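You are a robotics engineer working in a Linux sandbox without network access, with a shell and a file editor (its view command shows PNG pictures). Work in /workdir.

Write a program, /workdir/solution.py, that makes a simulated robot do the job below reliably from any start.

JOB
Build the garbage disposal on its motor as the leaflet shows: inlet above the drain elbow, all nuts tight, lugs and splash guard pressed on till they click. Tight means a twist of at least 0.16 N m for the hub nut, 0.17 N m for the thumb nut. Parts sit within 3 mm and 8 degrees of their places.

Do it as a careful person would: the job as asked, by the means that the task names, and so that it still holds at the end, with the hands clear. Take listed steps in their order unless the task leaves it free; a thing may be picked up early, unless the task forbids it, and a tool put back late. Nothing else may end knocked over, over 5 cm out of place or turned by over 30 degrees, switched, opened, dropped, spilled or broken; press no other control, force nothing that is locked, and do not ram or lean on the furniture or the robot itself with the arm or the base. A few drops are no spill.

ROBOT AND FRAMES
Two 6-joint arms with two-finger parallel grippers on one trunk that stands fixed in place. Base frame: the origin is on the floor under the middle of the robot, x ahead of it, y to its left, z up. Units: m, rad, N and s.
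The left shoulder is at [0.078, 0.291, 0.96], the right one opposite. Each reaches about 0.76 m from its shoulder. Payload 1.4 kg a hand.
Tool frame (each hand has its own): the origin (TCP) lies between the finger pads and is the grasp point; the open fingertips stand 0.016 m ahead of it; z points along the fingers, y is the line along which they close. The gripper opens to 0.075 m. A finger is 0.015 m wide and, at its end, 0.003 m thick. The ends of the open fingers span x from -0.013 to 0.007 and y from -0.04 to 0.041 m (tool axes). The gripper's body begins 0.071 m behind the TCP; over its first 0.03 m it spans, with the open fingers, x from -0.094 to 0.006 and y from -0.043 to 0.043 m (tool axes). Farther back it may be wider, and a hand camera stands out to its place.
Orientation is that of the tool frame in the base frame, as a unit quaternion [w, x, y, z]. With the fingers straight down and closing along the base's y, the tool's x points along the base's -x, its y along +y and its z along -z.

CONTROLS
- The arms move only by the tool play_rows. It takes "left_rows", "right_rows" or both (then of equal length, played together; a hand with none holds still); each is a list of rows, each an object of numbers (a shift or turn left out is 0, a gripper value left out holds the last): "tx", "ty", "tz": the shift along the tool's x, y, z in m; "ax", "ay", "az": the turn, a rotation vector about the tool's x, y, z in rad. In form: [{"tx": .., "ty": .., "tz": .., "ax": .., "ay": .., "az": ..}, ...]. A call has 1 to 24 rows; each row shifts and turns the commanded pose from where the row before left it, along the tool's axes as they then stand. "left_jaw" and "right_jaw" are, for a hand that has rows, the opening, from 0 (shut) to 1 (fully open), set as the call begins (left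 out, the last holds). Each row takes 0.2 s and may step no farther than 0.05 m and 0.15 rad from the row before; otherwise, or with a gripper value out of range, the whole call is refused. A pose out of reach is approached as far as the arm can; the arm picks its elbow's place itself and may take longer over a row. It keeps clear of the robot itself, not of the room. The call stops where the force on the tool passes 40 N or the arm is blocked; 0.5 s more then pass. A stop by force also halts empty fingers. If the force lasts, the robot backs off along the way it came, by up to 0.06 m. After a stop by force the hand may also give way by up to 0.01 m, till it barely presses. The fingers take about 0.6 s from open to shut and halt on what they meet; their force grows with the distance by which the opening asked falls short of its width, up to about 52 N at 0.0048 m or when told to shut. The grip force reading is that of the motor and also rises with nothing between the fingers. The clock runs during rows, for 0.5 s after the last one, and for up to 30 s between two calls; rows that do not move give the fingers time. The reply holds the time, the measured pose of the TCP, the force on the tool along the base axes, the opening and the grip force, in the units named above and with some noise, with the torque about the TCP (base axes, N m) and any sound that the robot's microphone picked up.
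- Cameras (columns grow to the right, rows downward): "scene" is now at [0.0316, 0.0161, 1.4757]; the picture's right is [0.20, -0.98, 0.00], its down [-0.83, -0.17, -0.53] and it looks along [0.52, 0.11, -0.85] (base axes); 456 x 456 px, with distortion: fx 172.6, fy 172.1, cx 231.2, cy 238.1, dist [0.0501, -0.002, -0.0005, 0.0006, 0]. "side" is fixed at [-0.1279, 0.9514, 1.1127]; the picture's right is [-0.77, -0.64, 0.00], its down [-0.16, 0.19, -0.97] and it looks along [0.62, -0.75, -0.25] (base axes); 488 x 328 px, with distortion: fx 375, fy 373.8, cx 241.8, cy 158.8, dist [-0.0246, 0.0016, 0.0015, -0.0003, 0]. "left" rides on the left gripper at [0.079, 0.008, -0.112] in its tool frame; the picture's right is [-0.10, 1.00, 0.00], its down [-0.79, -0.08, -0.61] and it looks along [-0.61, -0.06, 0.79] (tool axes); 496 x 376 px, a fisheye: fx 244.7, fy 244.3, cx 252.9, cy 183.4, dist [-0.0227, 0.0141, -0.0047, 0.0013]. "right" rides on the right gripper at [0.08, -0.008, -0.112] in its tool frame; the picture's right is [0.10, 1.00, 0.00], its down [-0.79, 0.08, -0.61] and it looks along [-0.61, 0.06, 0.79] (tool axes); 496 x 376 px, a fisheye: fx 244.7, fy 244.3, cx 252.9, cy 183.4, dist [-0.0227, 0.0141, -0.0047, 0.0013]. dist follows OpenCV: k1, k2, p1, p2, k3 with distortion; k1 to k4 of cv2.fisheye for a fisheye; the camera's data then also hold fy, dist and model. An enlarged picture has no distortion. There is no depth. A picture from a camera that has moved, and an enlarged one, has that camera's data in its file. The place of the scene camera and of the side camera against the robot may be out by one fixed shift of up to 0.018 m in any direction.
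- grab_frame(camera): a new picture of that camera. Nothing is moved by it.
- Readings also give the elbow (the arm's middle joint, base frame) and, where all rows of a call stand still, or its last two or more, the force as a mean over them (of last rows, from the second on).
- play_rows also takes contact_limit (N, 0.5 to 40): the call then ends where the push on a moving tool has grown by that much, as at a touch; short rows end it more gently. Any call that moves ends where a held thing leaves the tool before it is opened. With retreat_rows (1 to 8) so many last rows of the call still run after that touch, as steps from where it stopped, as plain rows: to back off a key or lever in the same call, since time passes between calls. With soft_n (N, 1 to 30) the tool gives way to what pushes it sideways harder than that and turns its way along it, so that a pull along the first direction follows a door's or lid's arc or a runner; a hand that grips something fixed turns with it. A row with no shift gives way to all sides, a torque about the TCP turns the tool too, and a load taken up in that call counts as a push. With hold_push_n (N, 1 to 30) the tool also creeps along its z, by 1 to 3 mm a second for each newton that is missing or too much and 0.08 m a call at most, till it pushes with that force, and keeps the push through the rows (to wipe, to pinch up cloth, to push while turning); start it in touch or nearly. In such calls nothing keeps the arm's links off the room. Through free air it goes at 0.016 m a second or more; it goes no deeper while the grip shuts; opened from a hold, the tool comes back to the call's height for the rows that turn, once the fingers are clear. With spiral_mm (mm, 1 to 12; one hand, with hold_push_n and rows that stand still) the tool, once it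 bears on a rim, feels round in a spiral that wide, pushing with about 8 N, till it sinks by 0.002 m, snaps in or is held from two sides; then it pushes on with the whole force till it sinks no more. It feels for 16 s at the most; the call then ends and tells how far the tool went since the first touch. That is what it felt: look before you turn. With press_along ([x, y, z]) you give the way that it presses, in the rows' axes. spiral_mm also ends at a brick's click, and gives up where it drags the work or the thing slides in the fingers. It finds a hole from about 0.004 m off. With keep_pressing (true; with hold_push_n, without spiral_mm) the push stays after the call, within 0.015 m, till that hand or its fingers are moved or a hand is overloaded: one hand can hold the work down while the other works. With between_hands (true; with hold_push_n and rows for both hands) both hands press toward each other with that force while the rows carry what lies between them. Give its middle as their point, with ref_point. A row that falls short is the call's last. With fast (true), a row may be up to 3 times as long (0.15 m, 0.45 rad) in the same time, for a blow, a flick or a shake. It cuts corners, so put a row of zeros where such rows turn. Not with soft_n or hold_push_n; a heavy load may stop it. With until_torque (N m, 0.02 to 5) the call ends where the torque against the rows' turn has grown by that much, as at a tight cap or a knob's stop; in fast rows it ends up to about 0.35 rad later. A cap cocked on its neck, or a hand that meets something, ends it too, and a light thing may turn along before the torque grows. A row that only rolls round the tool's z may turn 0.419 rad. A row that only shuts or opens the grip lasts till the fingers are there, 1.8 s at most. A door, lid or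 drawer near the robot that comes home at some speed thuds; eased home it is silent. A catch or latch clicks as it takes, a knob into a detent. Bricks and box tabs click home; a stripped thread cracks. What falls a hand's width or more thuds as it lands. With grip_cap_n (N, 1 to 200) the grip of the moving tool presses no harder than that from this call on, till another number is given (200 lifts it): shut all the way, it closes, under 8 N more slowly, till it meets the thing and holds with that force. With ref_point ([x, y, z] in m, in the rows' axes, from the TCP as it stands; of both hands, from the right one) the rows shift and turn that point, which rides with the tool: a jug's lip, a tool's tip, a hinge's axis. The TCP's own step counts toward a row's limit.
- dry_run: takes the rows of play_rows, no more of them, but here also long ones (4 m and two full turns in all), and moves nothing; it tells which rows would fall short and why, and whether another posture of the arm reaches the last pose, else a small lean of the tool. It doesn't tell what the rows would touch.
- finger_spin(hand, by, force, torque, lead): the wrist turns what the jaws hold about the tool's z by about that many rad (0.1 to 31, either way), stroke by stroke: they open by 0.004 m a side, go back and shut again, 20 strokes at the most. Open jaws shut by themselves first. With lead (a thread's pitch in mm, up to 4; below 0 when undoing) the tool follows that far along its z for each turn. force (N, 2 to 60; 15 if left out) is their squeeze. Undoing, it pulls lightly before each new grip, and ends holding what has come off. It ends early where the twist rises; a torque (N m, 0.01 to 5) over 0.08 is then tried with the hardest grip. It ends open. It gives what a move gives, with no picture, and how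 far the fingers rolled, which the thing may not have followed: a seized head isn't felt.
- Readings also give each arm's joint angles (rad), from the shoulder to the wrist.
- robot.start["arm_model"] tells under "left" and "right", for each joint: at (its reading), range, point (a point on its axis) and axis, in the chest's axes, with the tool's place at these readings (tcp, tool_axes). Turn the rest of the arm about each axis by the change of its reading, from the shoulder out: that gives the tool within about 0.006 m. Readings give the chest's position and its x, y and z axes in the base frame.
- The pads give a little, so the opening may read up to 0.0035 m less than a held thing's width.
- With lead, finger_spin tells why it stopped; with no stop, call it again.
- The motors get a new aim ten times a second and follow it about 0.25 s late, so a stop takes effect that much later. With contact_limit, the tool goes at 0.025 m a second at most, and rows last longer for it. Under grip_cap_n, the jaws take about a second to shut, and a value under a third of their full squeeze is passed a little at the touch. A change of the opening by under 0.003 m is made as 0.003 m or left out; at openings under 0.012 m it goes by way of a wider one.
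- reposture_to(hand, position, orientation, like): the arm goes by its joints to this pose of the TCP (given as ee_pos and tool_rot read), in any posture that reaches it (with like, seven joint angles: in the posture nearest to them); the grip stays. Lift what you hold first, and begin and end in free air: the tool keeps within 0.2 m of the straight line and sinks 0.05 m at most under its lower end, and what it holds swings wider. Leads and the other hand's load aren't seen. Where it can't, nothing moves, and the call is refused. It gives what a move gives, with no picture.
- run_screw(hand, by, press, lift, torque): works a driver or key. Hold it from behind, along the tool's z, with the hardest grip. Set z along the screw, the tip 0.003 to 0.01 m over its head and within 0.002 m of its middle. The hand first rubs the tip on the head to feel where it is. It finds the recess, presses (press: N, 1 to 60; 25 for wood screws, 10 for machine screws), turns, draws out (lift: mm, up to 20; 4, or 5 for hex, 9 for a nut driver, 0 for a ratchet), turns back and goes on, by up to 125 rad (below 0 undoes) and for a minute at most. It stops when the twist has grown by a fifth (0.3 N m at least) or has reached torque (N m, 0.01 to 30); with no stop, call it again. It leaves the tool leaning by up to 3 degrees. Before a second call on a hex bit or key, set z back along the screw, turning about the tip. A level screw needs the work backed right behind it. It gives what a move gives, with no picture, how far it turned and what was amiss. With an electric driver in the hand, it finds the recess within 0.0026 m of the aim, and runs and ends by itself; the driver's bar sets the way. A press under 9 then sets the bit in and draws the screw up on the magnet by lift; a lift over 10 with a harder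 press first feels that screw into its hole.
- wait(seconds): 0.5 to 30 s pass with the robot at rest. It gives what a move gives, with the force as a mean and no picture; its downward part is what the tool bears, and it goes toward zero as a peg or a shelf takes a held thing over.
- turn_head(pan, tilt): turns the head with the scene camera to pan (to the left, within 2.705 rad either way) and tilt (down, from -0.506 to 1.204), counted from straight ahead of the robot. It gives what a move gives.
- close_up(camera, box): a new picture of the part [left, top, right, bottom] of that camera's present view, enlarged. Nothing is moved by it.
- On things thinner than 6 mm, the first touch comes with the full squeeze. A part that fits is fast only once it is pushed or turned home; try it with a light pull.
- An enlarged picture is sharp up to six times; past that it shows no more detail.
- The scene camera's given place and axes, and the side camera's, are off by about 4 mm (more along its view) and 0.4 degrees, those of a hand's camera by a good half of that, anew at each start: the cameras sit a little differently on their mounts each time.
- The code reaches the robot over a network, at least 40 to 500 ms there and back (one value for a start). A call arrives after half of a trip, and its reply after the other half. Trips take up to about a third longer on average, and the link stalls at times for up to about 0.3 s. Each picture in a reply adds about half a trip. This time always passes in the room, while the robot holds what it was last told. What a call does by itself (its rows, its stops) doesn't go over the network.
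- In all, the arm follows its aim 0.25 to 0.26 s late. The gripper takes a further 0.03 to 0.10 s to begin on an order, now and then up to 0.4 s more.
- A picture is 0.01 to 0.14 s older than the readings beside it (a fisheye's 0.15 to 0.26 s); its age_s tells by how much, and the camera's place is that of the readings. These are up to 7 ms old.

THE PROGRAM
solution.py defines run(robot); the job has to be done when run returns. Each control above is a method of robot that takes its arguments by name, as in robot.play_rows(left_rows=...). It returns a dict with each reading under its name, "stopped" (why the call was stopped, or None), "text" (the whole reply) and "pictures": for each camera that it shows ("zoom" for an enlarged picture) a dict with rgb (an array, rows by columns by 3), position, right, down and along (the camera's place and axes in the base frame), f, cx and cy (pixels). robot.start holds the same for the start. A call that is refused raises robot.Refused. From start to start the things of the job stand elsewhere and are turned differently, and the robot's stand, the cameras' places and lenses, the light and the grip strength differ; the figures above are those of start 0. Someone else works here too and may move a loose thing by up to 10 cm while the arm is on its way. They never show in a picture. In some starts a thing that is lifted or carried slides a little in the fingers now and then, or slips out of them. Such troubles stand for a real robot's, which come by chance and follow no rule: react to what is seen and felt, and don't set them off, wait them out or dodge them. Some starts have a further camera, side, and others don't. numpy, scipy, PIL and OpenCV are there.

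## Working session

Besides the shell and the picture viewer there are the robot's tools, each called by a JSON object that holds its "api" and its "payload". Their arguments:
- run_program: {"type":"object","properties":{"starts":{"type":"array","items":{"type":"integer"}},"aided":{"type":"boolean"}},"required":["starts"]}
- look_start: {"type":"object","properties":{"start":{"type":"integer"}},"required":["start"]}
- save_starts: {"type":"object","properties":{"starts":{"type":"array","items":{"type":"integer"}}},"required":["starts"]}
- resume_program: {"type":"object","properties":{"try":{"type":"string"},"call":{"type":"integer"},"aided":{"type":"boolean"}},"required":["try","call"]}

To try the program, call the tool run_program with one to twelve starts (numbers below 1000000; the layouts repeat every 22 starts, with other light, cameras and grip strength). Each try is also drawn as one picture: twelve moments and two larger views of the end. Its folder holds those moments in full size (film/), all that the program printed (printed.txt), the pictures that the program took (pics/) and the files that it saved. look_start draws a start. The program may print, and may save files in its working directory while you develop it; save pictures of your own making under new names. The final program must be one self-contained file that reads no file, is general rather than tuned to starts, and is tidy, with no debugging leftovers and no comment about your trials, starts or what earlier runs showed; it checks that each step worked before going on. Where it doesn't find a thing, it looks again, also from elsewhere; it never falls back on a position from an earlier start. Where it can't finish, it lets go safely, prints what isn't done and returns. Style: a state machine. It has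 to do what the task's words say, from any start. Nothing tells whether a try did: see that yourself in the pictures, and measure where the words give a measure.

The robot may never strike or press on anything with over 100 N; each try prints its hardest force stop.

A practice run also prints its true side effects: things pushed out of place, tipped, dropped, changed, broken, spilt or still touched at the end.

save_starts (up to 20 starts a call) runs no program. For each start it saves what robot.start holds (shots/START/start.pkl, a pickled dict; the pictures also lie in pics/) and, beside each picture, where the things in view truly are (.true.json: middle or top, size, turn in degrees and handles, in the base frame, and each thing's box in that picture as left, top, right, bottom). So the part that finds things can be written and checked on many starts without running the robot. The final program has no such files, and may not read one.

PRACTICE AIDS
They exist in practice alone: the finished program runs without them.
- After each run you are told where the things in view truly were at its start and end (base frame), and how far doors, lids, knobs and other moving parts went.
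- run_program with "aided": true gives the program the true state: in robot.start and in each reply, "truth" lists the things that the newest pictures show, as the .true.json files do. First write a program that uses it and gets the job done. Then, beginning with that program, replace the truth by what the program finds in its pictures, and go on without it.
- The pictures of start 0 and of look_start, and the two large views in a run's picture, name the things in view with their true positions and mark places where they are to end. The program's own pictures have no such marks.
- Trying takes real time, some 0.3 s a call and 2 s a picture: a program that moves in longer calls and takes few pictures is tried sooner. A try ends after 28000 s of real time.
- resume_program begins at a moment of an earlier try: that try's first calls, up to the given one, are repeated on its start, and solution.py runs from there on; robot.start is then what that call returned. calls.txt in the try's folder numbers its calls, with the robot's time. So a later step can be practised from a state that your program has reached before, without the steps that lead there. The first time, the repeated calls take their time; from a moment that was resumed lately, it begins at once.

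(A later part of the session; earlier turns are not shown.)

{"api": "run_program", "payload": {"starts": [24,3,39,28], "aided": true}}

```text
start 24: the program ran to its end; ended at 1172 s after 699 calls; force stops 10, the hardest at 40 N; side effects: none; picture: runs/035_start24/film.png
truly, at the start (base frame, m): disposal motor middle [0.495, 0.339, 0.823], turned -90.0 degrees; shaft seal middle [0.626, 0.532, 0.745], turned -152.0 degrees; turntable middle [0.556, 0.114, 0.748], turned 5.0 degrees; grind ring middle [0.345, 0.55, 0.756], turned -90.0 degrees; chamber gasket middle [0.359, 0.725, 0.744], turned 160.0 degrees; disposal hopper middle [0.608, 0.697, 0.782], turned 94.0 degrees; mounting ring middle [0.55, -0.084, 0.748], turned 12.0 degrees; disposal stopper middle [0.43, 0.134, 0.755], turned 160.0 degrees; swivel lug middle [0.326, 0.446, 0.745], turned -147.0 degrees; swivel lug middle [0.616, 0.283, 0.745], turned 159.0 degrees; hub nut middle [0.356, 0.269, 0.746], turned 67.0 degrees; thumb nut middle [0.302, 0.217, 0.754], turned 19.0 degrees; thumb nut middle [0.336, 0.172, 0.754], turned 91.0 degrees; thumb nut middle [0.364, 0.216, 0.754], turned 7.0 degrees; splash guard middle [0.389, -0.062, 0.75], turned 122.0 degrees
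truly, at the end (base frame, m): disposal motor middle [0.483, 0.328, 0.823], turned -87.0 degrees; shaft seal middle [0.482, 0.339, 0.871], turned -143.0 degrees; turntable middle [0.483, 0.339, 0.884], turned 14.0 degrees; grind ring middle [0.482, 0.339, 0.882], turned -119.0 degrees; chamber gasket middle [0.482, 0.34, 0.884], turned 117.0 degrees; disposal hopper middle [0.481, 0.351, 0.931], turned -87.0 degrees; mounting ring middle [0.55, -0.084, 0.748], turned 12.0 degrees; disposal stopper middle [0.43, 0.134, 0.755], turned 160.0 degrees; swivel lug middle [0.515, 0.347, 0.886], turned -165.0 degrees; hub nut middle [0.482, 0.339, 0.898], turned 168.0 degrees; thumb nut middle [0.566, 0.296, 0.913], turned -67.0 degrees; thumb nut middle [0.336, 0.172, 0.754], turned 91.0 degrees; thumb nut middle [0.364, 0.216, 0.754], turned 7.0 degrees; splash guard middle [0.389, -0.062, 0.75], turned 122.0 degrees
Setback: the left arm stopped in row 3 (left hand): the force on the tool passed its limit at 40 N (the readings are from after the stop); the commanded pose is now the measured one.
Setback: the left arm stopped in row 3 (left hand): the held thing left the tool; the commanded pose is now the measured one.
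Setback: the left arm stopped in row 2 (left hand): the held thing left the tool; the commanded pose is now the measured one.
Setback: the left arm stopped in row 3 (left hand): the force on the tool passed its limit at 40 N (the readings are from after the stop); the commanded pose is now the measured one.
Setback: the fingers lost the thumb nut.
Setback: the fingers lost the thumb nut.
Setback: the left arm stopped in row 2 (left hand): the force on the tool passed its limit at 40 N (the readings are from after the stop); the commanded pose is now the measured one.
Setback: the left arm stopped in row 1 (left hand): the force on the tool passed its limit at 40 N (the readings are from after the stop); the commanded pose is now the measured one.
Setback: the motor is not where it was.
Setback: the fingers lost the thumb nut.
Setback: the fingers lost the thumb nut.
Setback: the fingers lost the thumb nut.
Setback: the fingers lost the thumb nut.
Setback: the left arm stopped in row 4 (left hand): the force on the tool passed its limit at 40 N (the readings are from after the stop); the commanded pose is now the measured one.
Setback: the left arm stopped in row 1 (left hand): the force on the tool passed its limit at 40 N (the readings are from after the stop); the commanded pose is now the measured one.
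Setback: the left arm stopped in row 4 (left hand): the force on the tool passed its limit at 40 N (the readings are from after the stop); the commanded pose is now the measured one.
Setback: the fingers lost the thumb nut.
Setback: the left arm stopped in row 4 (left hand): the force on the tool passed its limit at 40 N (the readings are from after the stop); the commanded pose is now the measured one.
Setback: the left arm stopped in row 4 (left hand): the force on the tool passed its limit at 40 N (the readings are from after the stop); the commanded pose is now the measured one.
Setback: the left arm stopped in row 3 (left hand): the force on the tool passed its limit at 40 N (the readings are from after the stop); the commanded pose is now the measured one.
Not done: thumb nut, thumb nut, thumb nut, mounting ring, splash guard, stopper.

start 3: the program ran to its end; ended at 817 s after 484 calls; force stops 1, the hardest at 40 N; side effects: none; picture: runs/035_start3/film.png
truly, at the start (base frame, m): disposal motor middle [0.62, 0.079, 0.823], turned 20.0 degrees; shaft seal middle [0.363, 0.234, 0.745], turned 40.0 degrees; turntable middle [0.678, -0.168, 0.748], turned -48.0 degrees; grind ring middle [0.465, 0.293, 0.756], turned 4.0 degrees; chamber gasket middle [0.56, 0.591, 0.744], turned -93.0 degrees; disposal hopper middle [0.787, 0.366, 0.782], turned 137.0 degrees; mounting ring middle [0.653, -0.414, 0.748], turned 174.0 degrees; disposal stopper middle [0.513, -0.112, 0.755], turned -64.0 degrees; swivel lug middle [0.386, -0.181, 0.745], turned -11.0 degrees; swivel lug middle [0.439, 0.042, 0.745], turned 59.0 degrees; hub nut middle [0.407, 0.182, 0.746], turned 146.0 degrees; thumb nut middle [0.419, -0.094, 0.754], turned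 -171.0 degrees; thumb nut middle [0.429, -0.286, 0.754], turned -56.0 degrees; thumb nut middle [0.362, -0.279, 0.754], turned -67.0 degrees; splash guard middle [0.522, -0.276, 0.75], turned -90.0 degrees
truly, at the end (base frame, m): disposal motor middle [0.427, 0.048, 0.823], turned 8.0 degrees; shaft seal middle [0.416, 0.047, 0.871], turned 3.0 degrees; turntable middle [0.416, 0.047, 0.884], turned 34.0 degrees; grind ring middle [0.416, 0.047, 0.882], turned -33.0 degrees; chamber gasket middle [0.416, 0.046, 0.884], turned -139.0 degrees; disposal hopper middle [0.86, 0.366, 0.782], turned 120.0 degrees; mounting ring middle [0.653, -0.414, 0.748], turned 174.0 degrees; disposal stopper middle [0.513, -0.112, 0.755], turned -64.0 degrees; swivel lug middle [0.389, 0.028, 0.886], turned 33.0 degrees; swivel lug middle [0.444, 0.065, 0.886], turned 35.0 degrees; hub nut middle [0.416, 0.047, 0.898], turned 156.0 degrees; thumb nut middle [0.425, 0.412, 0.754], turned -105.0 degrees; thumb nut middle [0.429, -0.286, 0.754], turned -56.0 degrees; thumb nut middle [0.362, -0.279, 0.754], turned -67.0 degrees; splash guard middle [0.522, -0.276, 0.75], turned -90.0 degrees
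Setback: the seal does not show in the fingers.
Setback: the left arm stopped in row 3 (left hand): the force on the tool passed its limit at 40 N (the readings are from after the stop); the commanded pose is now the measured one.
Setback: no hand can bring the hopper to its place.
Setback: no hand can bring the hopper to its place.
Setback: no hand can bring the hopper to its place.
Not done: hopper, thumb nut, thumb nut, thumb nut, mounting ring, splash guard, stopper.

start 39: the program ran to its end; ended at 1190 s after 341 calls; force stops 0; side effects: none; picture: runs/035_start39/film.png
truly, at the start (base frame, m): disposal motor middle [0.492, -0.371, 0.823], turned -136.0 degrees; shaft seal middle [0.485, -0.188, 0.745], turned 15.0 degrees; turntable middle [0.357, -0.552, 0.748], turned -135.0 degrees; grind ring middle [0.573, -0.073, 0.756], turned -44.0 degrees; chamber gasket middle [0.716, 0.071, 0.744], turned -118.0 degrees; disposal hopper middle [0.765, -0.194, 0.782], turned -27.0 degrees; mounting ring middle [0.24, -0.673, 0.748], turned -139.0 degrees; disposal stopper middle [0.062, -0.483, 0.755], turned -149.0 degrees; swivel lug middle [0.47, -0.031, 0.745], turned -36.0 degrees; swivel lug middle [0.272, -0.294, 0.745], turned -89.0 degrees; hub nut middle [0.543, -0.17, 0.746], turned 91.0 degrees; thumb nut middle [0.317, -0.45, 0.754], turned -167.0 degrees; thumb nut middle [0.4, -0.231, 0.754], turned -78.0 degrees; thumb nut middle [0.346, -0.214, 0.754], turned -69.0 degrees; splash guard middle [0.159, -0.562, 0.75], turned -130.0 degrees
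truly, at the end (base frame, m): disposal motor middle [0.492, -0.371, 0.823], turned -136.0 degrees; shaft seal middle [0.485, -0.188, 0.745], turned 15.0 degrees; turntable middle [0.357, -0.552, 0.748], turned -135.0 degrees; grind ring middle [0.573, -0.073, 0.756], turned -44.0 degrees; chamber gasket middle [0.716, 0.071, 0.744], turned -118.0 degrees; disposal hopper middle [0.765, -0.194, 0.782], turned -27.0 degrees; mounting ring middle [0.24, -0.673, 0.748], turned -139.0 degrees; disposal stopper middle [0.062, -0.483, 0.755], turned -149.0 degrees; swivel lug middle [0.47, -0.031, 0.745], turned -36.0 degrees; swivel lug middle [0.272, -0.294, 0.745], turned -89.0 degrees; hub nut middle [0.543, -0.17, 0.746], turned 91.0 degrees; thumb nut middle [0.317, -0.45, 0.754], turned -167.0 degrees; thumb nut middle [0.4, -0.231, 0.754], turned -78.0 degrees; thumb nut middle [0.346, -0.214, 0.754], turned -69.0 degrees; splash guard middle [0.159, -0.562, 0.75], turned -130.0 degrees
Setback: the motor cannot be found.
Setback: the motor cannot be found.
Setback: the motor cannot be found.
Setback: the motor cannot be found.
Not done: seal, turntable, lug, lug, hub nut, grind ring, gasket, hopper, thumb nut, thumb nut, thumb nut, mounting ring, splash guard, stopper.

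start 28: the program ran to its end; ended at 1358 s after 806 calls; force stops 0; side effects: none; picture: runs/035_start28/film.png
truly, at the start (base frame, m): disposal motor middle [0.649, 0.18, 0.823], turned 176.0 degrees; shaft seal middle [0.486, 0.163, 0.745], turned -84.0 degrees; turntable middle [0.608, -0.051, 0.748], turned 81.0 degrees; grind ring middle [0.475, 0.399, 0.756], turned 175.0 degrees; chamber gasket middle [0.476, 0.59, 0.744], turned 40.0 degrees; disposal hopper middle [0.79, 0.478, 0.782], turned -11.0 degrees; mounting ring middle [0.657, -0.343, 0.748], turned -155.0 degrees; disposal stopper middle [0.461, -0.073, 0.755], turned -102.0 degrees; swivel lug middle [0.435, 0.112, 0.745], turned 7.0 degrees; swivel lug middle [0.387, 0.33, 0.745], turned 89.0 degrees; hub nut middle [0.373, -0.245, 0.746], turned -138.0 degrees; thumb nut middle [0.385, 0.121, 0.754], turned -166.0 degrees; thumb nut middle [0.4, -0.173, 0.754], turned -88.0 degrees; thumb nut middle [0.382, 0.039, 0.754], turned 98.0 degrees; splash guard middle [0.49, -0.284, 0.75], turned 83.0 degrees
truly, at the end (base frame, m): disposal motor middle [0.438, 0.312, 0.823], turned -137.0 degrees; shaft seal middle [0.446, 0.32, 0.871], turned -62.0 degrees; turntable middle [0.446, 0.32, 0.884], turned 160.0 degrees; grind ring middle [0.446, 0.32, 0.882], turned 146.0 degrees; chamber gasket middle [0.446, 0.32, 0.884], turned 1.0 degrees; disposal hopper middle [0.453, 0.328, 0.931], turned -137.0 degrees; mounting ring middle [0.445, 0.322, 0.959], turned -167.0 degrees; disposal stopper middle [0.445, 0.32, 0.977], turned -58.0 degrees; swivel lug middle [0.415, 0.331, 0.886], turned -19.0 degrees; swivel lug middle [0.477, 0.309, 0.886], turned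 160.0 degrees; hub nut middle [0.446, 0.32, 0.898], turned -52.0 degrees; thumb nut middle [0.514, 0.385, 0.909], turned 152.0 degrees; thumb nut middle [0.356, 0.347, 0.909], turned -46.0 degrees; thumb nut middle [0.468, 0.228, 0.909], turned 108.0 degrees; splash guard middle [0.445, 0.32, 0.969], turned 147.0 degrees
Setback: the left arm stopped in row 4 (left hand): the held thing left the tool; the commanded pose is now the measured one.
The disposal is built.
```

```bash
cd /workdir; cat src/a_geom.py src/b_shapes.py | cut -c1-200
```

```text
"""Builds the garbage disposal on its motor, in the order of the leaflet."""
import contextlib
import copy
import functools
import itertools

import cv2
import numpy as np
from scipy.spatial.transform import Rotation

cv2.setNumThreads(1)
MM = 0.001
DEG = np.pi / 180
UP = np.array([0.0, 0.0, 1.0])
FINGERS_DOWN = np.diag([-1.0, 1.0, -1.0])
TABLE_Z = 0.74


# ---------------------------------------------------------------- poses

def rot(axis, angle):
    c, s = np.cos(angle), np.sin(angle)
    i, j = (axis + 1) % 3, (axis + 2) % 3
    R = np.eye(3)
    R[i, i], R[i, j], R[j, i], R[j, j] = c, -s, s, c
    return R


def rot_exp(v):
    return cv2.Rodrigues(np.asarray(v, float))[0]


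def rot_log(R):
    return Rotation.from_matrix(R).as_rotvec()


def pose(p=(0, 0, 0), R=None):
    T = np.eye(4)
    T[:3, 3] = p
    if R is not None:
        T[:3, :3] = R
    return T


def flat(x, y, z=TABLE_Z, yaw=0.0):
    return pose((x, y, z), rot(2, yaw))


def inv(T):
    return pose(-T[:3, :3].T @ T[:3, 3], T[:3, :3].T)


def apply(T, X):
    return np.asarray(X, float) @ T[:3, :3].T + T[:3, 3]


def nudge(T, d):
    """T shifted by d[:3] and turned about its own origin by d[3:], both in the outer axes."""
    return pose(T[:3, 3] + d[:3], rot_exp(d[3:]) @ T[:3, :3])


def apart(A, B):
    """The nudge that takes B to A."""
    return np.r_[A[:3, 3] - B[:3, 3], rot_log(A[:3, :3] @ B[:3, :3].T)]


def shifted(T, d):
    return pose(T[:3, 3] + d, T[:3, :3])


def raised(T, height):
    return shifted(T, height * UP)


def blend(A, B, share):
    return nudge(A, share * apart(B, A))


def level(T, z=None):
    """T set upright, at the height z if one is given."""
    return flat(T[0, 3], T[1, 3], T[2, 3] if z is None else z, yaw_of(T))


def yaw_of(T):
    return np.arctan2(T[1, 0] - T[0, 1], T[0, 0] + T[1, 1])


def lean_of(T):
    return np.arccos(np.clip(T[2, 2], -1, 1))


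def wrap(a, period=2 * np.pi):
    return (a + period / 2) % period - period / 2


def heading(a):
    return np.array([np.cos(a), np.sin(a), 0.0])


def bearing(v):
    return np.arctan2(v[1], v[0])


def skew(v):
    return np.array([[0, -v[2], v[1]], [v[2], 0, -v[0]], [-v[1], v[0], 0]])


def norm(v, axis=-1):
    return np.linalg.norm(v, axis=axis)


def spread(shift, turn):
    """Covariance of a nudge, from its deviations in mm and degrees (one number or three each)."""
    return np.diag(np.r_[np.broadcast_to(shift, 3) * MM, np.broadcast_to(turn, 3) * DEG] ** 2)


def carried(cov, source, target):
    """The covariance of a nudge about the point source, as one about the point target."""
    A = np.eye(6)
    A[:3, 3:] = -skew(target - source)
    return A @ cov @ A.T


# ---------------------------------------------------------------- meshes

class Mesh:
    """A solid made of sheets of quads. A sheet is a grid [ring, corner, xyz] in mm, closed round the rings."""

    def __init__(self, *sheets):
        quads, ends, normals = [], [], []
        for G in sheets:
            G = G * MM
            H = np.roll(G, -1, axis=1)
            Q = np.stack([G[:-1], H[:-1], H[1:], G[1:]], axis=2)
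            N = np.cross(Q[:, :, 2] - Q[:, :, 0], Q[:, :, 3] - Q[:, :, 1])
            N /= norm(N)[..., None] + 1e-18
            quads.append(np.concatenate([Q, N[:, :, None]], axis=2).reshape(-1, 5, 3))
            closed = np.allclose(G[0], G[-1])
            below = np.concatenate([N[-1:] if closed else -N[:1], N])
            above = np.concatenate([N, -N[-1:]])
            rings = slice(0, len(G) - closed)
            ends += [np.stack([G, H], axis=2)[rings], np.stack([G[:-1], G[1:]], axis=2)]
            normals += [np.stack([below, above], axis=2)[rings], np.stack([np.roll(N, 1, axis=1), N], axis=2)]
        quads = np.concatenate(quads)
        self.quads, self.quad_normals = quads[:, :4], quads[:, 4]
        self.ends = np.concatenate([e.reshape(-1, 2, 3) for e in ends])
        self.normals = np.concatenate([n.reshape(-1, 2, 3) for n in normals])
        self.crease = (self.normals[:, 0] * self.normals[:, 1]).sum(1) < np.cos(28 * DEG)
        corners = self.quads.reshape(-1, 3)
        self.middle = np.array([0, 0, (corners[:, 2].min() + corners[:, 2].max()) / 2])
        self.radius = norm(corners - self.middle).max()


def joined(solids):
    """One mesh from (mesh, pose) pairs."""
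    whole = copy.copy(solids[0][0])
    for name in ('quads', 'ends'):
        setattr(whole, name, np.concatenate([apply(T, getattr(m, name)) for m, T in solids]))
    for name in ('quad_normals', 'normals'):
        setattr(whole, name, np.concatenate([getattr(m, name) @ T[:3, :3].T for m, T in solids]))
    whole.crease = np.concatenate([m.crease for m, T in solids])
    return whole


def lathe(profile, n=48, at=(0, 0, 0), shape=1.0, phase=0.0):
    """A sheet turned about z from (radius, height) points that run up the outside."""
    r, z = np.array(profile, float).T
    a = phase + np.arange(n) * 2 * np.pi / n
    r = r[:, None] * (shape * np.ones(n))
    return np.stack([r * np.cos(a), r * np.sin(a), z[:, None] * np.ones(n)], axis=2) + at


def block(x0, x1, y0, y1, z0, z1):
    ring = np.array([[x1, y0], [x1, y1], [x0, y1], [x0, y0]], float)
    mid = np.tile(ring.mean(0), (4, 1))
    return np.stack([np.c_[xy, np.full(4, z)] for xy, z in ((mid, z0), (ring, z0), (ring, z1), (mid, z1))])


def turned(sheet, degrees, axis=2):
    return sheet @ rot(axis, degrees * DEG).T


def tube(path, radius, n=16):
    """A pipe along (x, z) points in the plane y = 0."""
    path = np.array(path, float)
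    t = np.gradient(path, axis=0)
    t /= norm(t)[:, None]
    a = np.arange(n) * 2 * np.pi / n
    c, s = radius * np.cos(a), radius * np.sin(a)
    G = np.stack([path[:, :1] + t[:, 1:] * c, np.tile(s, (len(path), 1)), path[:, 1:] - t[:, :1] * c], axis=2)
    return np.concatenate([G, np.tile(G[-1].mean(0), (1, n, 1))])


# ---------------------------------------------------------------- the shapes of the parts (mm, standing on z = 0)

STUD_RADIUS = 94.0
STUD_ANGLES = (60, 180, 300)
PIN_RADIUS = 33.0
BEND = np.arange(0, 91, 15) * DEG
ELBOW = tube([(55, 106), (78, 106), *zip(83 + 21 * np.sin(BEND), 85 + 21 * np.cos(BEND)), (104, 80), (104, 48)], 17.8)
INLET = turned(lathe([(7.5, 40), (7.5, 75), (9.75, 75), (9.75, 81.6), (0, 81.6)], 20), 90, 1) + [0, 0, 41]
PIPES = {'motor': Mesh(ELBOW), 'hopper': Mesh(INLET)}


def ring_profile(inner, outer, height, chamfer):
    return [(inner, 0), (outer - chamfer, 0), (outer, chamfer), (outer, height - chamfer),
            (outer - chamfer, height), (inner, height), (inner, 0)]


def motor_mesh():
    ear = [(0, 129), (11, 129), (11, 140), (9, 140), (9, 149), (2.8, 149), (2.8, 164.4), (2.2, 165), (0, 165)]
    return Mesh(lathe([(63, 2), (63, 112), (68, 112), (68, 140), (55.9, 140), (55.9, 127), (0, 127)], 64),
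                lathe([(6, 127), (6, 151), (5, 152), (4, 152), (4, 161), (3, 162), (0, 162)], 20),
                *[turned(lathe(ear, 20, (STUD_RADIUS, 0, 0)), a) for a in STUD_ANGLES],
                *[turned(block(62, 91, -10.4, 10.4, 129, 139.8), a) for a in STUD_ANGLES],
                ELBOW)


def turntable_mesh():
    pin = [(3, 4), (3, 13.2), (2.2, 14), (0, 14)]
    return Mesh(lathe([(49.5, 0), (50, 0.5), (50, 3.5), (49.5, 4), (13, 4), (13, 15), (12, 16), (6.4, 16), (6.4, 0)]),
                *[lathe(pin, 16, (k * PIN_RADIUS, 0, 0)) for k in (1, -1)],
                *[turned(lathe([(2.35, 4.2), (0, 4.2)], 12, (0, 41, 0)), a + 20 * k)
                  for a in (0, 180) for k in range(-2, 3)])


def hopper_mesh():
    wall = [(68, 0), (68, 5.8), (59.7, 5.8), (59.7, 26.5), (43.7, 58.2), (49, 58.2), (49, 62), (43.5, 62),
            (43.5, 84), (40, 84), (40, 62), (52, 20)]
    eye = [(3.65, 0), (12, 0), (12, 6), (3.65, 6), (3.65, 0)]
    return Mesh(lathe(wall), INLET,
                *[turned(lathe(eye, 24, (STUD_RADIUS, 0, 0)), a) for a in STUD_ANGLES],
                *[turned(block(62, 88, -10, 10, 0, 5.8), a) for a in STUD_ANGLES])


def thumb_nut_mesh():
    knob = [(8.5, 15), (12.5, 15), (12.5, 27), (11.5, 28), (3.4, 28), (3.4, 15)]
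    return Mesh(lathe(knob, 48, shape=np.tile([1, 1, 0.92, 0.92], 12)), lathe([(0, 0), (8.5, 0), (8.5, 15)], 24))


MESHES = {
    'motor': motor_mesh(),
    'seal': Mesh(lathe(ring_profile(6.4, 14, 10, 1), 32)),
    'turntable': turntable_mesh(),
    'lug': Mesh(lathe([(3.4, 0), (6.5, 0), (6.5, 11), (3.4, 11), (3.4, 0)], 24),
                block(4.5, 13, -4.5, 4.5, 0.2, 10.6), block(-13, -4.5, -4.5, 4.5, 0.2, 10.6)),
    'hub nut': Mesh(lathe([(4.3, 0), (13, 0), (13, 12), (12, 13), (4.3, 13), (4.3, 0)], 6)),
    'grind ring': Mesh(lathe([(51.4, 0), (55.3, 0), (55.3, 30.8), (54.1, 32), (51.4, 32), (51.4, 0)], 64)),
    'gasket': Mesh(lathe(ring_profile(56, 67, 9, 1), 64)),
    'hopper': hopper_mesh(),
    'thumb nut': thumb_nut_mesh(),
    'mounting ring': Mesh(lathe(ring_profile(44.3, 58, 4.2, 0.5), 64),
                          *[turned(block(55.8, 62.4, -12, 12, 0.5, 16), a) for a in (0, 120, 240)]),
    'splash guard': Mesh(lathe([(48.7, 0), (50, 1.3), (50, 18), (48, 20), (38, 20), (36, 18), (36, 3), (10.6, 2)])),
    'stopper': Mesh(lathe([(0, 0.3), (35, 0.3), (35, 8), (34, 9), (0, 9)]),
                    lathe([(5.8, 9), (5.8, 18.5), (11, 18.5), (11, 28), (9, 30), (0, 30)], 32)),
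    'leaflet': Mesh(turned(block(0, 1, -210, 210, 0, 300), 30, 1) + [0, 0, 3]),
}

# A finger, from its base to its tip: z, then x of the back and the front, then y of the inner and the outer face.
FINGER = np.array([[-63, -62, 7.3, 3.9, 23.1], [-51.3, -62, 7.2, 3.2, 23.1], [-45.8, -62, 7.2, 2.8, 20.8],
                   [-34.3, -45.4, 7.1, 2.1, 16.1], [-12.9, -27.1, 7.0, 0.8, 7.3], [13.9, -5.0, 6.9, 0.0, 2.6]])
PALM = Mesh(block(-94, 6, -43, 43, -101, -64))


def fingers_mesh(gap):
    z, back, front, inner, outer = FINGER.T
    corners = [(front, inner, z), (front, outer, z), (back, outer, z), (back, inner - (front - back) / 160, z)]
    G = np.array(corners).transpose(2, 0, 1) + [0, gap / MM / 2 if gap > 0.5 * MM else -1.1, 0]
    G = np.concatenate([G, np.tile(G[-1].mean(0), (1, 4, 1))])
    return Mesh(G, (G * [1, -1, 1])[:, ::-1])


# ---------------------------------------------------------------- how the parts are handled

def tool_axes(yaw, tilt=0.0):
    """Fingers down, closing on a level line; their back faces the heading yaw, and the tips lean that way by tilt."""
    return rot(2, yaw) @ rot(1, -tilt) @ FINGERS_DOWN


class Grip:
    """A pose T of the TCP in a part's frame, with the pads round the point at (mm) and the tips at the height floor.
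    They have to rise by over to be clear of the part."""

    def __init__(self, at, yaw, tilt, floor, depth, width, over=0):
        R = tool_axes(yaw, tilt)
        pad = R @ [1 - 0.18 * depth, 0, 16 - 0.5 * depth]
        lowest = min((R @ [x, 0, 16])[2] for x in (-5, 7))
        self.T = pose(np.array([at[0] - pad[0], at[1] - pad[1], floor - lowest]) * MM, R)
        self.tilt, self.width, self.floor, self.over = tilt, width * MM, floor * MM, over * MM
        self.blame = 0.0


def grips(floor, depth, width, radius=0.0, every=15, first=0):
    """Grips across a part's middle or, with a radius, on its wall."""
    return [Grip(radius * heading(a), a + turn, tilt * DEG, floor, depth, width)
            for a in np.arange(first, 360, every) * DEG
            for turn in ((np.pi / 2, -np.pi / 2) if radius else (0,))
            for tilt in (-12, 0, 8, 15, 22, 30, 38, 44, 50)]


def round_about(radius, *tube_sizes):
    return [(*(radius * heading(a * DEG))[:2], *tube_sizes) for a in STUD_ANGLES]


class Kind:
    """A sort of part. Its bulk is upright tubes (x, y, inner and outer radius, bottom, top; mm), and it looks the
    same after a turn by period (0: after any turn)."""

    def __init__(self, name, period, tubes, holds=(), squeeze=200.0):
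        self.name, self.mesh, self.period = name, MESHES[name], period * DEG
        self.grips, self.squeeze = holds, squeeze
        self.tubes = np.array(tubes, float) * MM
        self.radius = (norm(self.tubes[:, :2]) + self.tubes[:, 3]).max()
        self.height, self.foot = self.tubes[:, 5].max(), self.tubes[0, 3]
        for grip in holds:
            grip.over = self.height - grip.floor
        around = np.array([heading(a) for a in np.arange(0, 360, 20) * DEG])
        self.points = np.concatenate([around * t[3] + (t[0], t[1], z) for t in self.tubes for z in t[4:]])


KINDS = {k.name: k for k in (
    Kind('motor', 360, [(0, 0, 0, 68, 0, 127), (0, 0, 56, 68, 127, 140), (0, 0, 0, 6, 127, 162),
                        (80, 0, 0, 18, 88, 124), (104, 0, 0, 18, 48, 120), *round_about(75, 0, 11, 129, 140),
                        *round_about(STUD_RADIUS, 0, 11, 129, 149), *round_about(STUD_RADIUS, 0, 3, 149, 165)]),
    Kind('seal', 0, [(0, 0, 6, 14, 0, 10)], grips(2.5, 7, 28), squeeze=5.0),
    Kind('turntable', 180, [(0, 0, 6, 50, 0, 4), (0, 0, 6, 13, 4, 16), (33, 0, 0, 3, 4, 14), (-33, 0, 0, 3, 4, 14)],
         grips(6.5, 9, 26)),
    Kind('lug', 180, [(x, 0, 0, r, 0, 11) for x, r in ((0, 6.5), (9, 5), (-9, 5))],
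         grips(2.5, 8, 13, every=180) + grips(2.5, 8, 26, every=180, first=90)),
    Kind('hub nut', 60, [(0, 0, 0, 13, 0, 13)], grips(4, 12, 23, every=60, first=30)),
    Kind('grind ring', 0, [(0, 0, 51, 55.5, 0, 32)], grips(19, 13, 4, 53.4)),
    Kind('gasket', 0, [(0, 0, 56, 67, 0, 9)], grips(3, 6, 11, 61.5), squeeze=25.0),
    Kind('hopper', 360, [(0, 0, 0, 68, 0, 6), (0, 0, 0, 60, 6, 34), (0, 0, 0, 53, 34, 48), (0, 0, 40, 49, 48, 62),
                         (0, 0, 40, 43.5, 62, 84), (72, 0, 0, 11, 31, 51), *round_about(75, 0, 10, 0, 6),
                         *round_about(STUD_RADIUS, 0, 12, 0, 6)], grips(68, 16, 3.5, 41.75)),
    Kind('thumb nut', 30, [(0, 0, 0, 8.5, 0, 15), (0, 0, 0, 12.5, 15, 28)], grips(15, 14, 24.5)),
    Kind('mounting ring', 120, [(0, 0, 44, 58, 0, 4.2)]
         + [(*(rot(2, a * DEG) @ (59, y, 0))[:2], 0, 5, 0, 16) for a in (0, 120, 240) for y in (-8, 0, 8)],
         grips(6, 10, 6.6, 59.1, every=120)),
    Kind('splash guard', 0, [(0, 0, 36, 50, 0, 20), (0, 0, 10, 36, 0, 3)], grips(7, 12, 14, 43), squeeze=30.0),
    Kind('stopper', 0, [(0, 0, 0, 35, 0, 9), (0, 0, 0, 11, 9, 30)], grips(16, 13, 22)),
    Kind('leaflet', 360, [(40 + 0.58 * z, y, 0, 45, 0, z + 53) for z in range(0, 265, 53) for y in range(-175, 176, 50)]),
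)}
TOW_GRIPS = {
    'motor': [Grip(88 * heading(a * DEG), a * DEG + np.pi, tilt * DEG, 126, 14, 21, 39)
              for a in STUD_ANGLES for tilt in (10, 20, 30, 38)]
    + [Grip(STUD_RADIUS * heading(a * DEG), (a + b) * DEG + np.pi, tilt * DEG, 141, 8, 18, 24)
       for a in STUD_ANGLES for b in (-65, -45, -25, 25, 45, 65) for tilt in (20, 32, 44)],
    'hopper': [Grip(STUD_RADIUS * heading(a * DEG), (a + b) * DEG + np.pi, tilt * DEG, 1, 5, 24, 10)
               for a in STUD_ANGLES for b in range(-60, 61, 20) for tilt in (30, 38, 44, 50)]}


class Thing:
    """A thing in the room with its pose T. Once it is fitted on another one, it moves with that."""

    def __init__(self, name, T):
        self.name, self.on, self.local = name, None, T
        self.squash, self.sureness, self.stuck = 1.0, 0.0, False

    @property
    def T(self):
        return self.on.T @ self.local if self.on else self.local

    @T.setter
    def T(self, T):
        self.local = inv(self.on.T) @ T if self.on else T

    def fit_on(self, carrier):
        T = self.T
        self.on = carrier
        self.T = T

    @property
    def at(self):
        return self.T[:3, 3]

    @property
    def kind(self):
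        return KINDS[self.name]

    @property
    def loose(self):
        return bool(self.kind.grips) and not self.on

    @property
    def mesh(self):
        return self.kind.mesh if self.squash == 1 else joined([(self.kind.mesh, np.diag([1, self.squash, 1, 1]))])

    @property
    def solid(self):
        return self.kind.mesh, self.T
```

```bash
cd /workdir; cat src/h_skills.py
```

```text
FOLDED = np.array([-0.22, 0.32, -0.1, 0, 0])


def unshaded(eye, X, things):
    """Which points of the table show from the point eye past the tall things."""
    clear = np.ones(len(X), bool)
    for thing in (t for t in things if t.name in PIPES):
        for height in np.array([0.2, 0.55, 0.9]) * thing.kind.height:
            passing = X + (eye - X) * height / (eye[2] - TABLE_Z)
            clear &= norm((passing - thing.at)[:, :2]) > thing.kind.foot + 0.015
    return clear


def in_sight(eye, X):
    """Which points a hand's camera at the pose eye has near and in view beside its fingers."""
    x, y, z = apply(inv(eye), X).T
    return (np.abs(x) < 0.9 * z) & (y < -0.12 * z) & (y > -0.8 * z) & (z < 0.6)


def lookouts(arm, obstacles, fence, rolls=(-1.2, -0.6, 0, 0.6, 1.2)):
    """Poses in free air from which the hand's camera overlooks the table."""
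    poses = [pose(arm.base + radius * heading(swing) + 0.04 * UP, tool_axes(swing, tilt) @ rot(2, roll))
             for swing in np.arange(-1.2, 1.3, 0.2) for roll in rolls
             for radius, tilt in ((0.22, 0), (0.3, 0), (0.3, 0.35), (0.37, 0.1), (0.45, 0.4), (0.54, 0.7))]
    return [T for T in poses if (T[0, 3] > 0.24 or T[1, 3] * arm.side > 0.28) and arm.spare(T) > 0.012
            and depth_inside(fence, hand_ends(T)).min() > 0
            and obstacles.room(T, FULL_GAP) > 0.039 and obstacles.elbow_room(arm, arm.model.angles(T)[0]) > 0.03]


def as_held(arm, goal):
    """A goal for the held thing, turned by as much as the thing is turned in the fingers."""
    return goal @ flat(0, 0, 0, yaw_of(arm.grip.T @ arm.hold))


# ---------------------------------------------------------------- handling things

class Bench:
    """The arms, the head, what is known of the things, and the basic ways to find and move them."""

    def __init__(self, robot):
        self.head, self.arms = Head(robot), [Arm(robot, name) for name in SIDES]
        self.things, self.hull = [], None

    def named(self, name):
        return [t for t in self.things if t.name == name]

    @property
    def motor(self):
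        return self.named('motor')[0]

    def others(self, *left_out):
        return [t for t in self.things if t not in left_out]

    def missing(self):
        return [name for name, count in COUNTS.items() for _ in range(count - len(self.named(name)))]

    def planner(self, thing, *left_out):
        return Planner(self.arms, thing, self.others(*left_out))

    # ---- getting about

    @property
    def fence(self):
        """An outline within which a hand meets no wall: over the robot's platform, and round the parts' place."""
        X = [(x, y) for x in PLATFORM[:, 0] for y in PLATFORM[:, 1] + (0.06, -0.06)]
        if self.hull is not None:
            X += [p + 0.21 * heading(a)[:2] for p in self.hull for a in np.arange(12) * np.pi / 6]
        return outline_of(X)

    def travel(self, arm, goal, gap=None):
        """Takes the hand to the goal through free air."""
        postures = way_to(arm, goal, Obstacles(self.others(arm.held)), max(gap or 0, arm.gap), self.fence)
        arm.follow(postures, 0.048, gap, after=1)
        note('travel', arm.name, len(postures), goal, apart(goal, arm.T))  #DBG
        miss = apart(arm.model.true_pose(postures[-1]), arm.T)
        if norm(miss[:3]) > 0.03 or norm(miss[3:]) > 3 * DEG:
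            note('RESTART')  #DBG
            arm.restart()
            arm.follow(postures[-1:], after=1)

    def stow(self, *arms):
        """Folds arms away, as far to their sides as the fence allows; tells whether one had to move."""
        moved = False
        for arm in arms:
            homes = [np.r_[swing * arm.side, FOLDED] for swing in (1.45, 1.05, 0.65, 0.3)]
            home = next((a for a in homes if depth_inside(self.fence, chain(a, arm.side)[0][3]) > 0), homes[-1])
            if np.abs(arm.angles - home).max() > 0.15:
                self.travel(arm, arm.model.true_pose(home))
                moved = True
        return moved

    def reach(self, arm, goal, gap=None):
        self.stow(*(other for other in self.arms if other is not arm))
        self.travel(arm, goal, gap)

    # ---- finding things

    def outline_table(self):
        """Notes the outline within which things have been seen to stand on the table."""
        X = [t.at[:2] + t.kind.foot * heading(a)[:2] for t in self.things if t.name != 'leaflet' for a in range(7)]
        self.hull = outline_of(X if self.hull is None else [*X, *self.hull])

    def survey(self):
        """Checks the known things and seeks the missing ones with the scene camera."""
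        self.stow(*self.arms)
        wide, first = self.head.wide_view(), self.hull is None
        bare = self.head.bare = self.head.find_table(wide)
        if not self.named('leaflet'):
            self.things += self.head.find_leaflet(wide)
        view = self.head.table_view(bare)
        for thing in [t for t in self.things if t.loose and all(t is not arm.held for arm in self.arms)]:
            if self.is_gone(view, thing):
                self.things.remove(thing)
        self.things += search(view, self.missing(), bare, self.things, self.head.table)
        note('survey', self.missing()); shot(view, [t.solid for t in self.things], 'survey')  #DBG
        if len(self.things) < 4:
            raise Setback('too few of the parts show')
        if first:
            self.head.straighten(view, self.things)
        self.outline_table()

    def is_gone(self, view, thing):
        """Whether the view shows a thing's place clearly, and the thing is not there."""
        mesh, others = thing.kind.mesh, [t.solid for t in self.others(thing)] + [PLATFORM_SOLID]
        fit = locate(view, mesh, thing.T, spread((2, 2, 0.5), (0.2, 0.2, 3)), others)
        note('still there', thing.name, fit.score, fit.points)  #DBG
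        return (fit.score < 0.45 and fit.points > 0.7 * len(outline(view, mesh, thing.T)[0])
                and table_around(view, thing, self.head.table, others) is not None)

    def comb(self, X, weight, views):
        """Seeks the missing things with the hands' cameras, first on the weightiest of the table's points."""
        obstacles = Obstacles(self.things)
        posts = [(arm, T, in_sight(T @ arm.mount, X) & unshaded((T @ arm.mount)[:3, 3], X, self.things))
                 for arm in self.arms if arm.trusted and not arm.held for T in lookouts(arm, obstacles, self.fence)]
        for _ in range(views if posts else 0):
            arm, T, seen = max(posts, key=lambda post: weight[post[2]].sum())
            if not self.missing() or weight[seen].sum() < 1:
                break
            self.reach(arm, T, FULL_GAP)
            arm.find_self(self.things)
            while self.missing() and weight[seen].sum() > 0.5:
                near = norm(X[seen, None] - X) < 0.1
                middle = X[seen][np.argmax(near @ (weight * seen))]
                region = seen & (norm(X - middle) < 0.1)
                view = arm.close_view(middle, 0.17)
                table = table_colour(view, X[norm(X - middle) < 0.17])
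                self.things += search(view, self.missing(), X[region], self.things, table, arm.own_solids(), 0.03)
                note('comb', arm.name, middle, weight[region].sum(), self.missing()); shot(view, [t.solid for t in self.things], 'comb')  #DBG
                weight = weight * ~region
        self.outline_table()

    def find_motor(self):
        """Measures the motor's place anew with the scene camera."""
        self.stow(*self.arms)
        motor, mesh = self.motor, self.assembly()
        view = self.head.close_view(apply(motor.T, mesh.middle), 0.22)
        for shift, turn in ((10, 20), (40, 60)):
            fit = locate(view, mesh, motor.T, spread((shift, shift, 0.5), (0.2, 0.2, 7)), (),
                         np.arange(-turn, turn + 1, 10) * DEG)
            note('motor', fit.score, fit.points, apart(fit.T, motor.T)); shot(view, [(mesh, fit.T)], 'motor')  #DBG
            if fit.score > 0.55:
                motor.T = level(fit.T, TABLE_Z)
                return
        raise Setback('the motor does not show', motor)

    def assembly(self, left_out=None):
        """The motor with what can be seen of the fitted parts, as one mesh in the motor's frame."""
        parts = [t for t in self.others(left_out) if t.on]
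        if any(t.name == 'hopper' for t in parts):
            parts = [t for t in parts if t.name not in ('seal', 'turntable', 'lug', 'hub nut', 'grind ring')]
        return joined([(t.kind.mesh, inv(self.motor.T) @ t.T) for t in [self.motor, *parts]])

    # ---- seeing with the hand

    def sight(self, arm, thing):
        """The pose of a thing as this hand's camera sees it."""
        kind = thing.kind
        view = arm.close_view(apply(thing.T, kind.mesh.middle), kind.mesh.radius + 0.012)
        cov = carried(arm.model.doubt(arm.angles), arm.T[:3, 3], thing.at) + spread((3, 3, 0), (0, 0, 4))
        yaws = all_yaws(kind) - kind.period / 2 if 0 < kind.period < 1.1 else (0,)
        others = arm.own_solids() + [t.solid for t in self.others(thing) if norm((t.at - thing.at)[:2]) < 0.2]
        fit = locate(view, kind.mesh, thing.T, cov, others, yaws)
        note('sight', thing.name, fit.score, fit.points, apart(fit.T, thing.T)); shot(view, [(kind.mesh, fit.T)], 'sight ' + thing.name, others)  #DBG
        if fit.score < 0.42:
            raise Setback('the %s is not where it was' % thing.name, thing)
        turn = yaw_of(inv(thing.T) @ fit.T)
        return fit.T @ flat(0, 0, 0, wrap(turn, kind.period or 1e-9) - turn)

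    def measure_hold(self, arm):
        """Measures how the thing sits in the fingers; tells how far that is from what was thought."""
        mesh, load, T = arm.held.mesh, arm.load, arm.T
        view = arm.close_view(apply(load, mesh.middle), mesh.radius + 0.01)
        others = arm.own_solids() + [t.solid for t in self.others(arm.held) if t.name in PIPES]
        if len(outline(view, mesh, load, others)[0]) < 0.5 * len(outline(view, mesh, load, arm.own_solids())[0]):
            note('hold hidden')  #DBG
            return 0.0
        axes = np.kron(np.eye(2), T[:3, :3])
        fits = []
        for shift, turn in ((2, 3), (5, 8)):
            cov = axes @ spread((shift, 0.4, shift), (turn / 2, turn, turn)) @ axes.T
            fits.append(locate(view, mesh, load, carried(cov, apply(T, (0, 0, 0.01)), load[:3, 3]), others))
            if fits[-1].score > 0.6:
                break
        fit = fits[0] if fits[0].score > fits[-1].score - 0.05 else fits[-1]
        note('hold', arm.held.name, fit.score, fit.points, len(fits), axes.T @ apart(fit.T, load)); shot(view, [(mesh, fit.T)], 'hold ' + arm.held.name, others)  #DBG
        if fit.score < (0.33 if fit is fits[0] else 0.45):
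            raise Setback('the %s does not show in the fingers' % arm.held.name)
        if arm.held.kind.period == 0 and arm.held.squash == 1:
            fit.T = fit.T @ flat(0, 0, 0, yaw_of(inv(fit.T) @ load))
        arm.hold = inv(T) @ fit.T
        return norm(apart(fit.T, load)[:2])

    # ---- taking and leaving

    def hover(self, arm, thing, grip):
        """Brings the open hand over a thing for the grip; gives the thing's pose as the hand sees it."""
        self.reach(arm, raised(thing.T @ grip.T, grip.over + 0.025), max(grip.width + 0.014, 0.036))
        arm.find_self(self.things)
        seen = self.sight(arm, thing)
        if arm.spare(seen @ grip.T) < -MM or norm(apart(seen, thing.T)[:2]) > 0.02:
            thing.T = level(seen, thing.T[2, 3])
            raise Setback('the %s is not as handy as it seemed' % thing.name)
        return seen

    def descend(self, arm, grip, seen, opening):
        """Lowers the hand to the grip on a thing that it has seen at a pose."""
        T = seen @ grip.T
        arm.arrive(raised(T, grip.over + 0.005), gap=opening)
        arm.settle(T, 0)
        note('at grasp', apart(arm.T, T))  #DBG
        if norm(apart(arm.T, T)[:3]) > 3.5 * MM:
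            arm.arrive(T, 2)

    def grasp(self, arm, thing, grip):
        """Shuts the fingers on a thing; gives its pose in the tool frame."""
        seen = self.hover(arm, thing, grip)
        self.descend(arm, grip, seen, grip.width + 0.014)
        arm.jaws(0, thing.kind.squeeze)
        note('gap', arm.gap, apart(arm.T, seen @ grip.T))  #DBG
        if not max(grip.width - 0.007, 0.0015) < arm.gap < grip.width + 0.004:
            raise Setback('the fingers missed the %s' % thing.name, thing)
        hold = inv(arm.T) @ seen
        hold[1, 3] = inv(grip.T)[1, 3]
        return hold

    def pick(self, arm, thing, grip):
        hold = self.grasp(arm, thing, grip)
        if thing.name == 'seal':
            thing.squash = (arm.gap + MM) / grip.width
            hold = hold @ flat(0, 0, 0, bearing(inv(hold)[:3, 1]) - np.pi / 2)
        arm.held, arm.hold, arm.grip = thing, hold, grip
        arm.shift((0.035 if thing.at[2] < TABLE_Z + 0.02 else 0.05) * UP, step=0.012)
        self.measure_hold(arm)

    def let_go(self, arm, room=0.006):
        thing = arm.held
        thing.T, thing.squash, arm.held = arm.load, 1.0, None
        arm.jaws(arm.grip.width + room)
        arm.shift((arm.grip.over + 0.025) * UP, step=0.015)

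    def put_down(self, arm, goal):
        thing = arm.held
        self.travel(arm, raised(goal, 0.03) @ inv(arm.hold))
        arm.find_self(self.things)
        with contextlib.suppress(Setback):
            self.measure_hold(arm)
        arm.arrive(raised(goal, 0.008) @ inv(arm.hold))
        arm.jiggle(raised(goal, 0.008) @ inv(arm.hold), raised(goal, -0.006) @ inv(arm.hold))
        self.let_go(arm, 0.012)
        thing.T = level(thing.T, TABLE_Z)
        thing.T = level(self.sight(arm, thing), TABLE_Z)

    def draw(self, tow):
        """Draws a thing over the table by an ear, which is lifted a little so that the thing slides lightly.
        The pull is raised or eased, leg by leg, as the hand lags behind its aim or runs ahead of it."""
        arm, thing = tow.arm, tow.thing
        lift, pull = (15.0, 6.0) if thing.name == 'motor' else (1.0, 1.0)
        hold = self.grasp(arm, thing, tow.grip)
        poses = [T @ inv(tow.path[0]) @ arm.T for T in tow.path]
        way = poses[-1][:3, 3] - poses[0][:3, 3]
        way /= norm(way)
        for leg in [poses[:1]] + [poses[n:n + 2] for n in range(1, len(poses), 2)] + 4 * [poses[-1:]]:
            forces = [up * UP + pull * way for up in np.linspace(lift, 0, 16)]
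            force = next((force for force in forces if arm.give(leg[-1], force) < MOST_GIVE), forces[-1])
            arm.follow([arm.pushing(T, force) for T in leg], 0.011, after=1)
            lag = (leg[-1][:3, 3] - arm.T[:3, 3]) @ way
            note('  leg', pull, force[2], arm.give(leg[-1], force), apart(arm.T, leg[-1]), arm.force / 1e3)  #DBG
            if leg[-1] is poses[-1] and lag < 0.008:
                break
            pull = np.clip(pull + 130 * lag, 0, 20)
        thing.T = level(arm.T @ hold, TABLE_Z)
        note('drawn', apart(thing.T, tow.path[-1]), arm.force / 1e3)  #DBG
        arm.move(thing.T @ inv(hold), step=0.012, after=1)
        arm.jaws(tow.grip.width + 0.014)
        arm.shift((tow.grip.over + 0.025) * UP, step=0.015)
        thing.T = level(self.sight(arm, thing), TABLE_Z)
```

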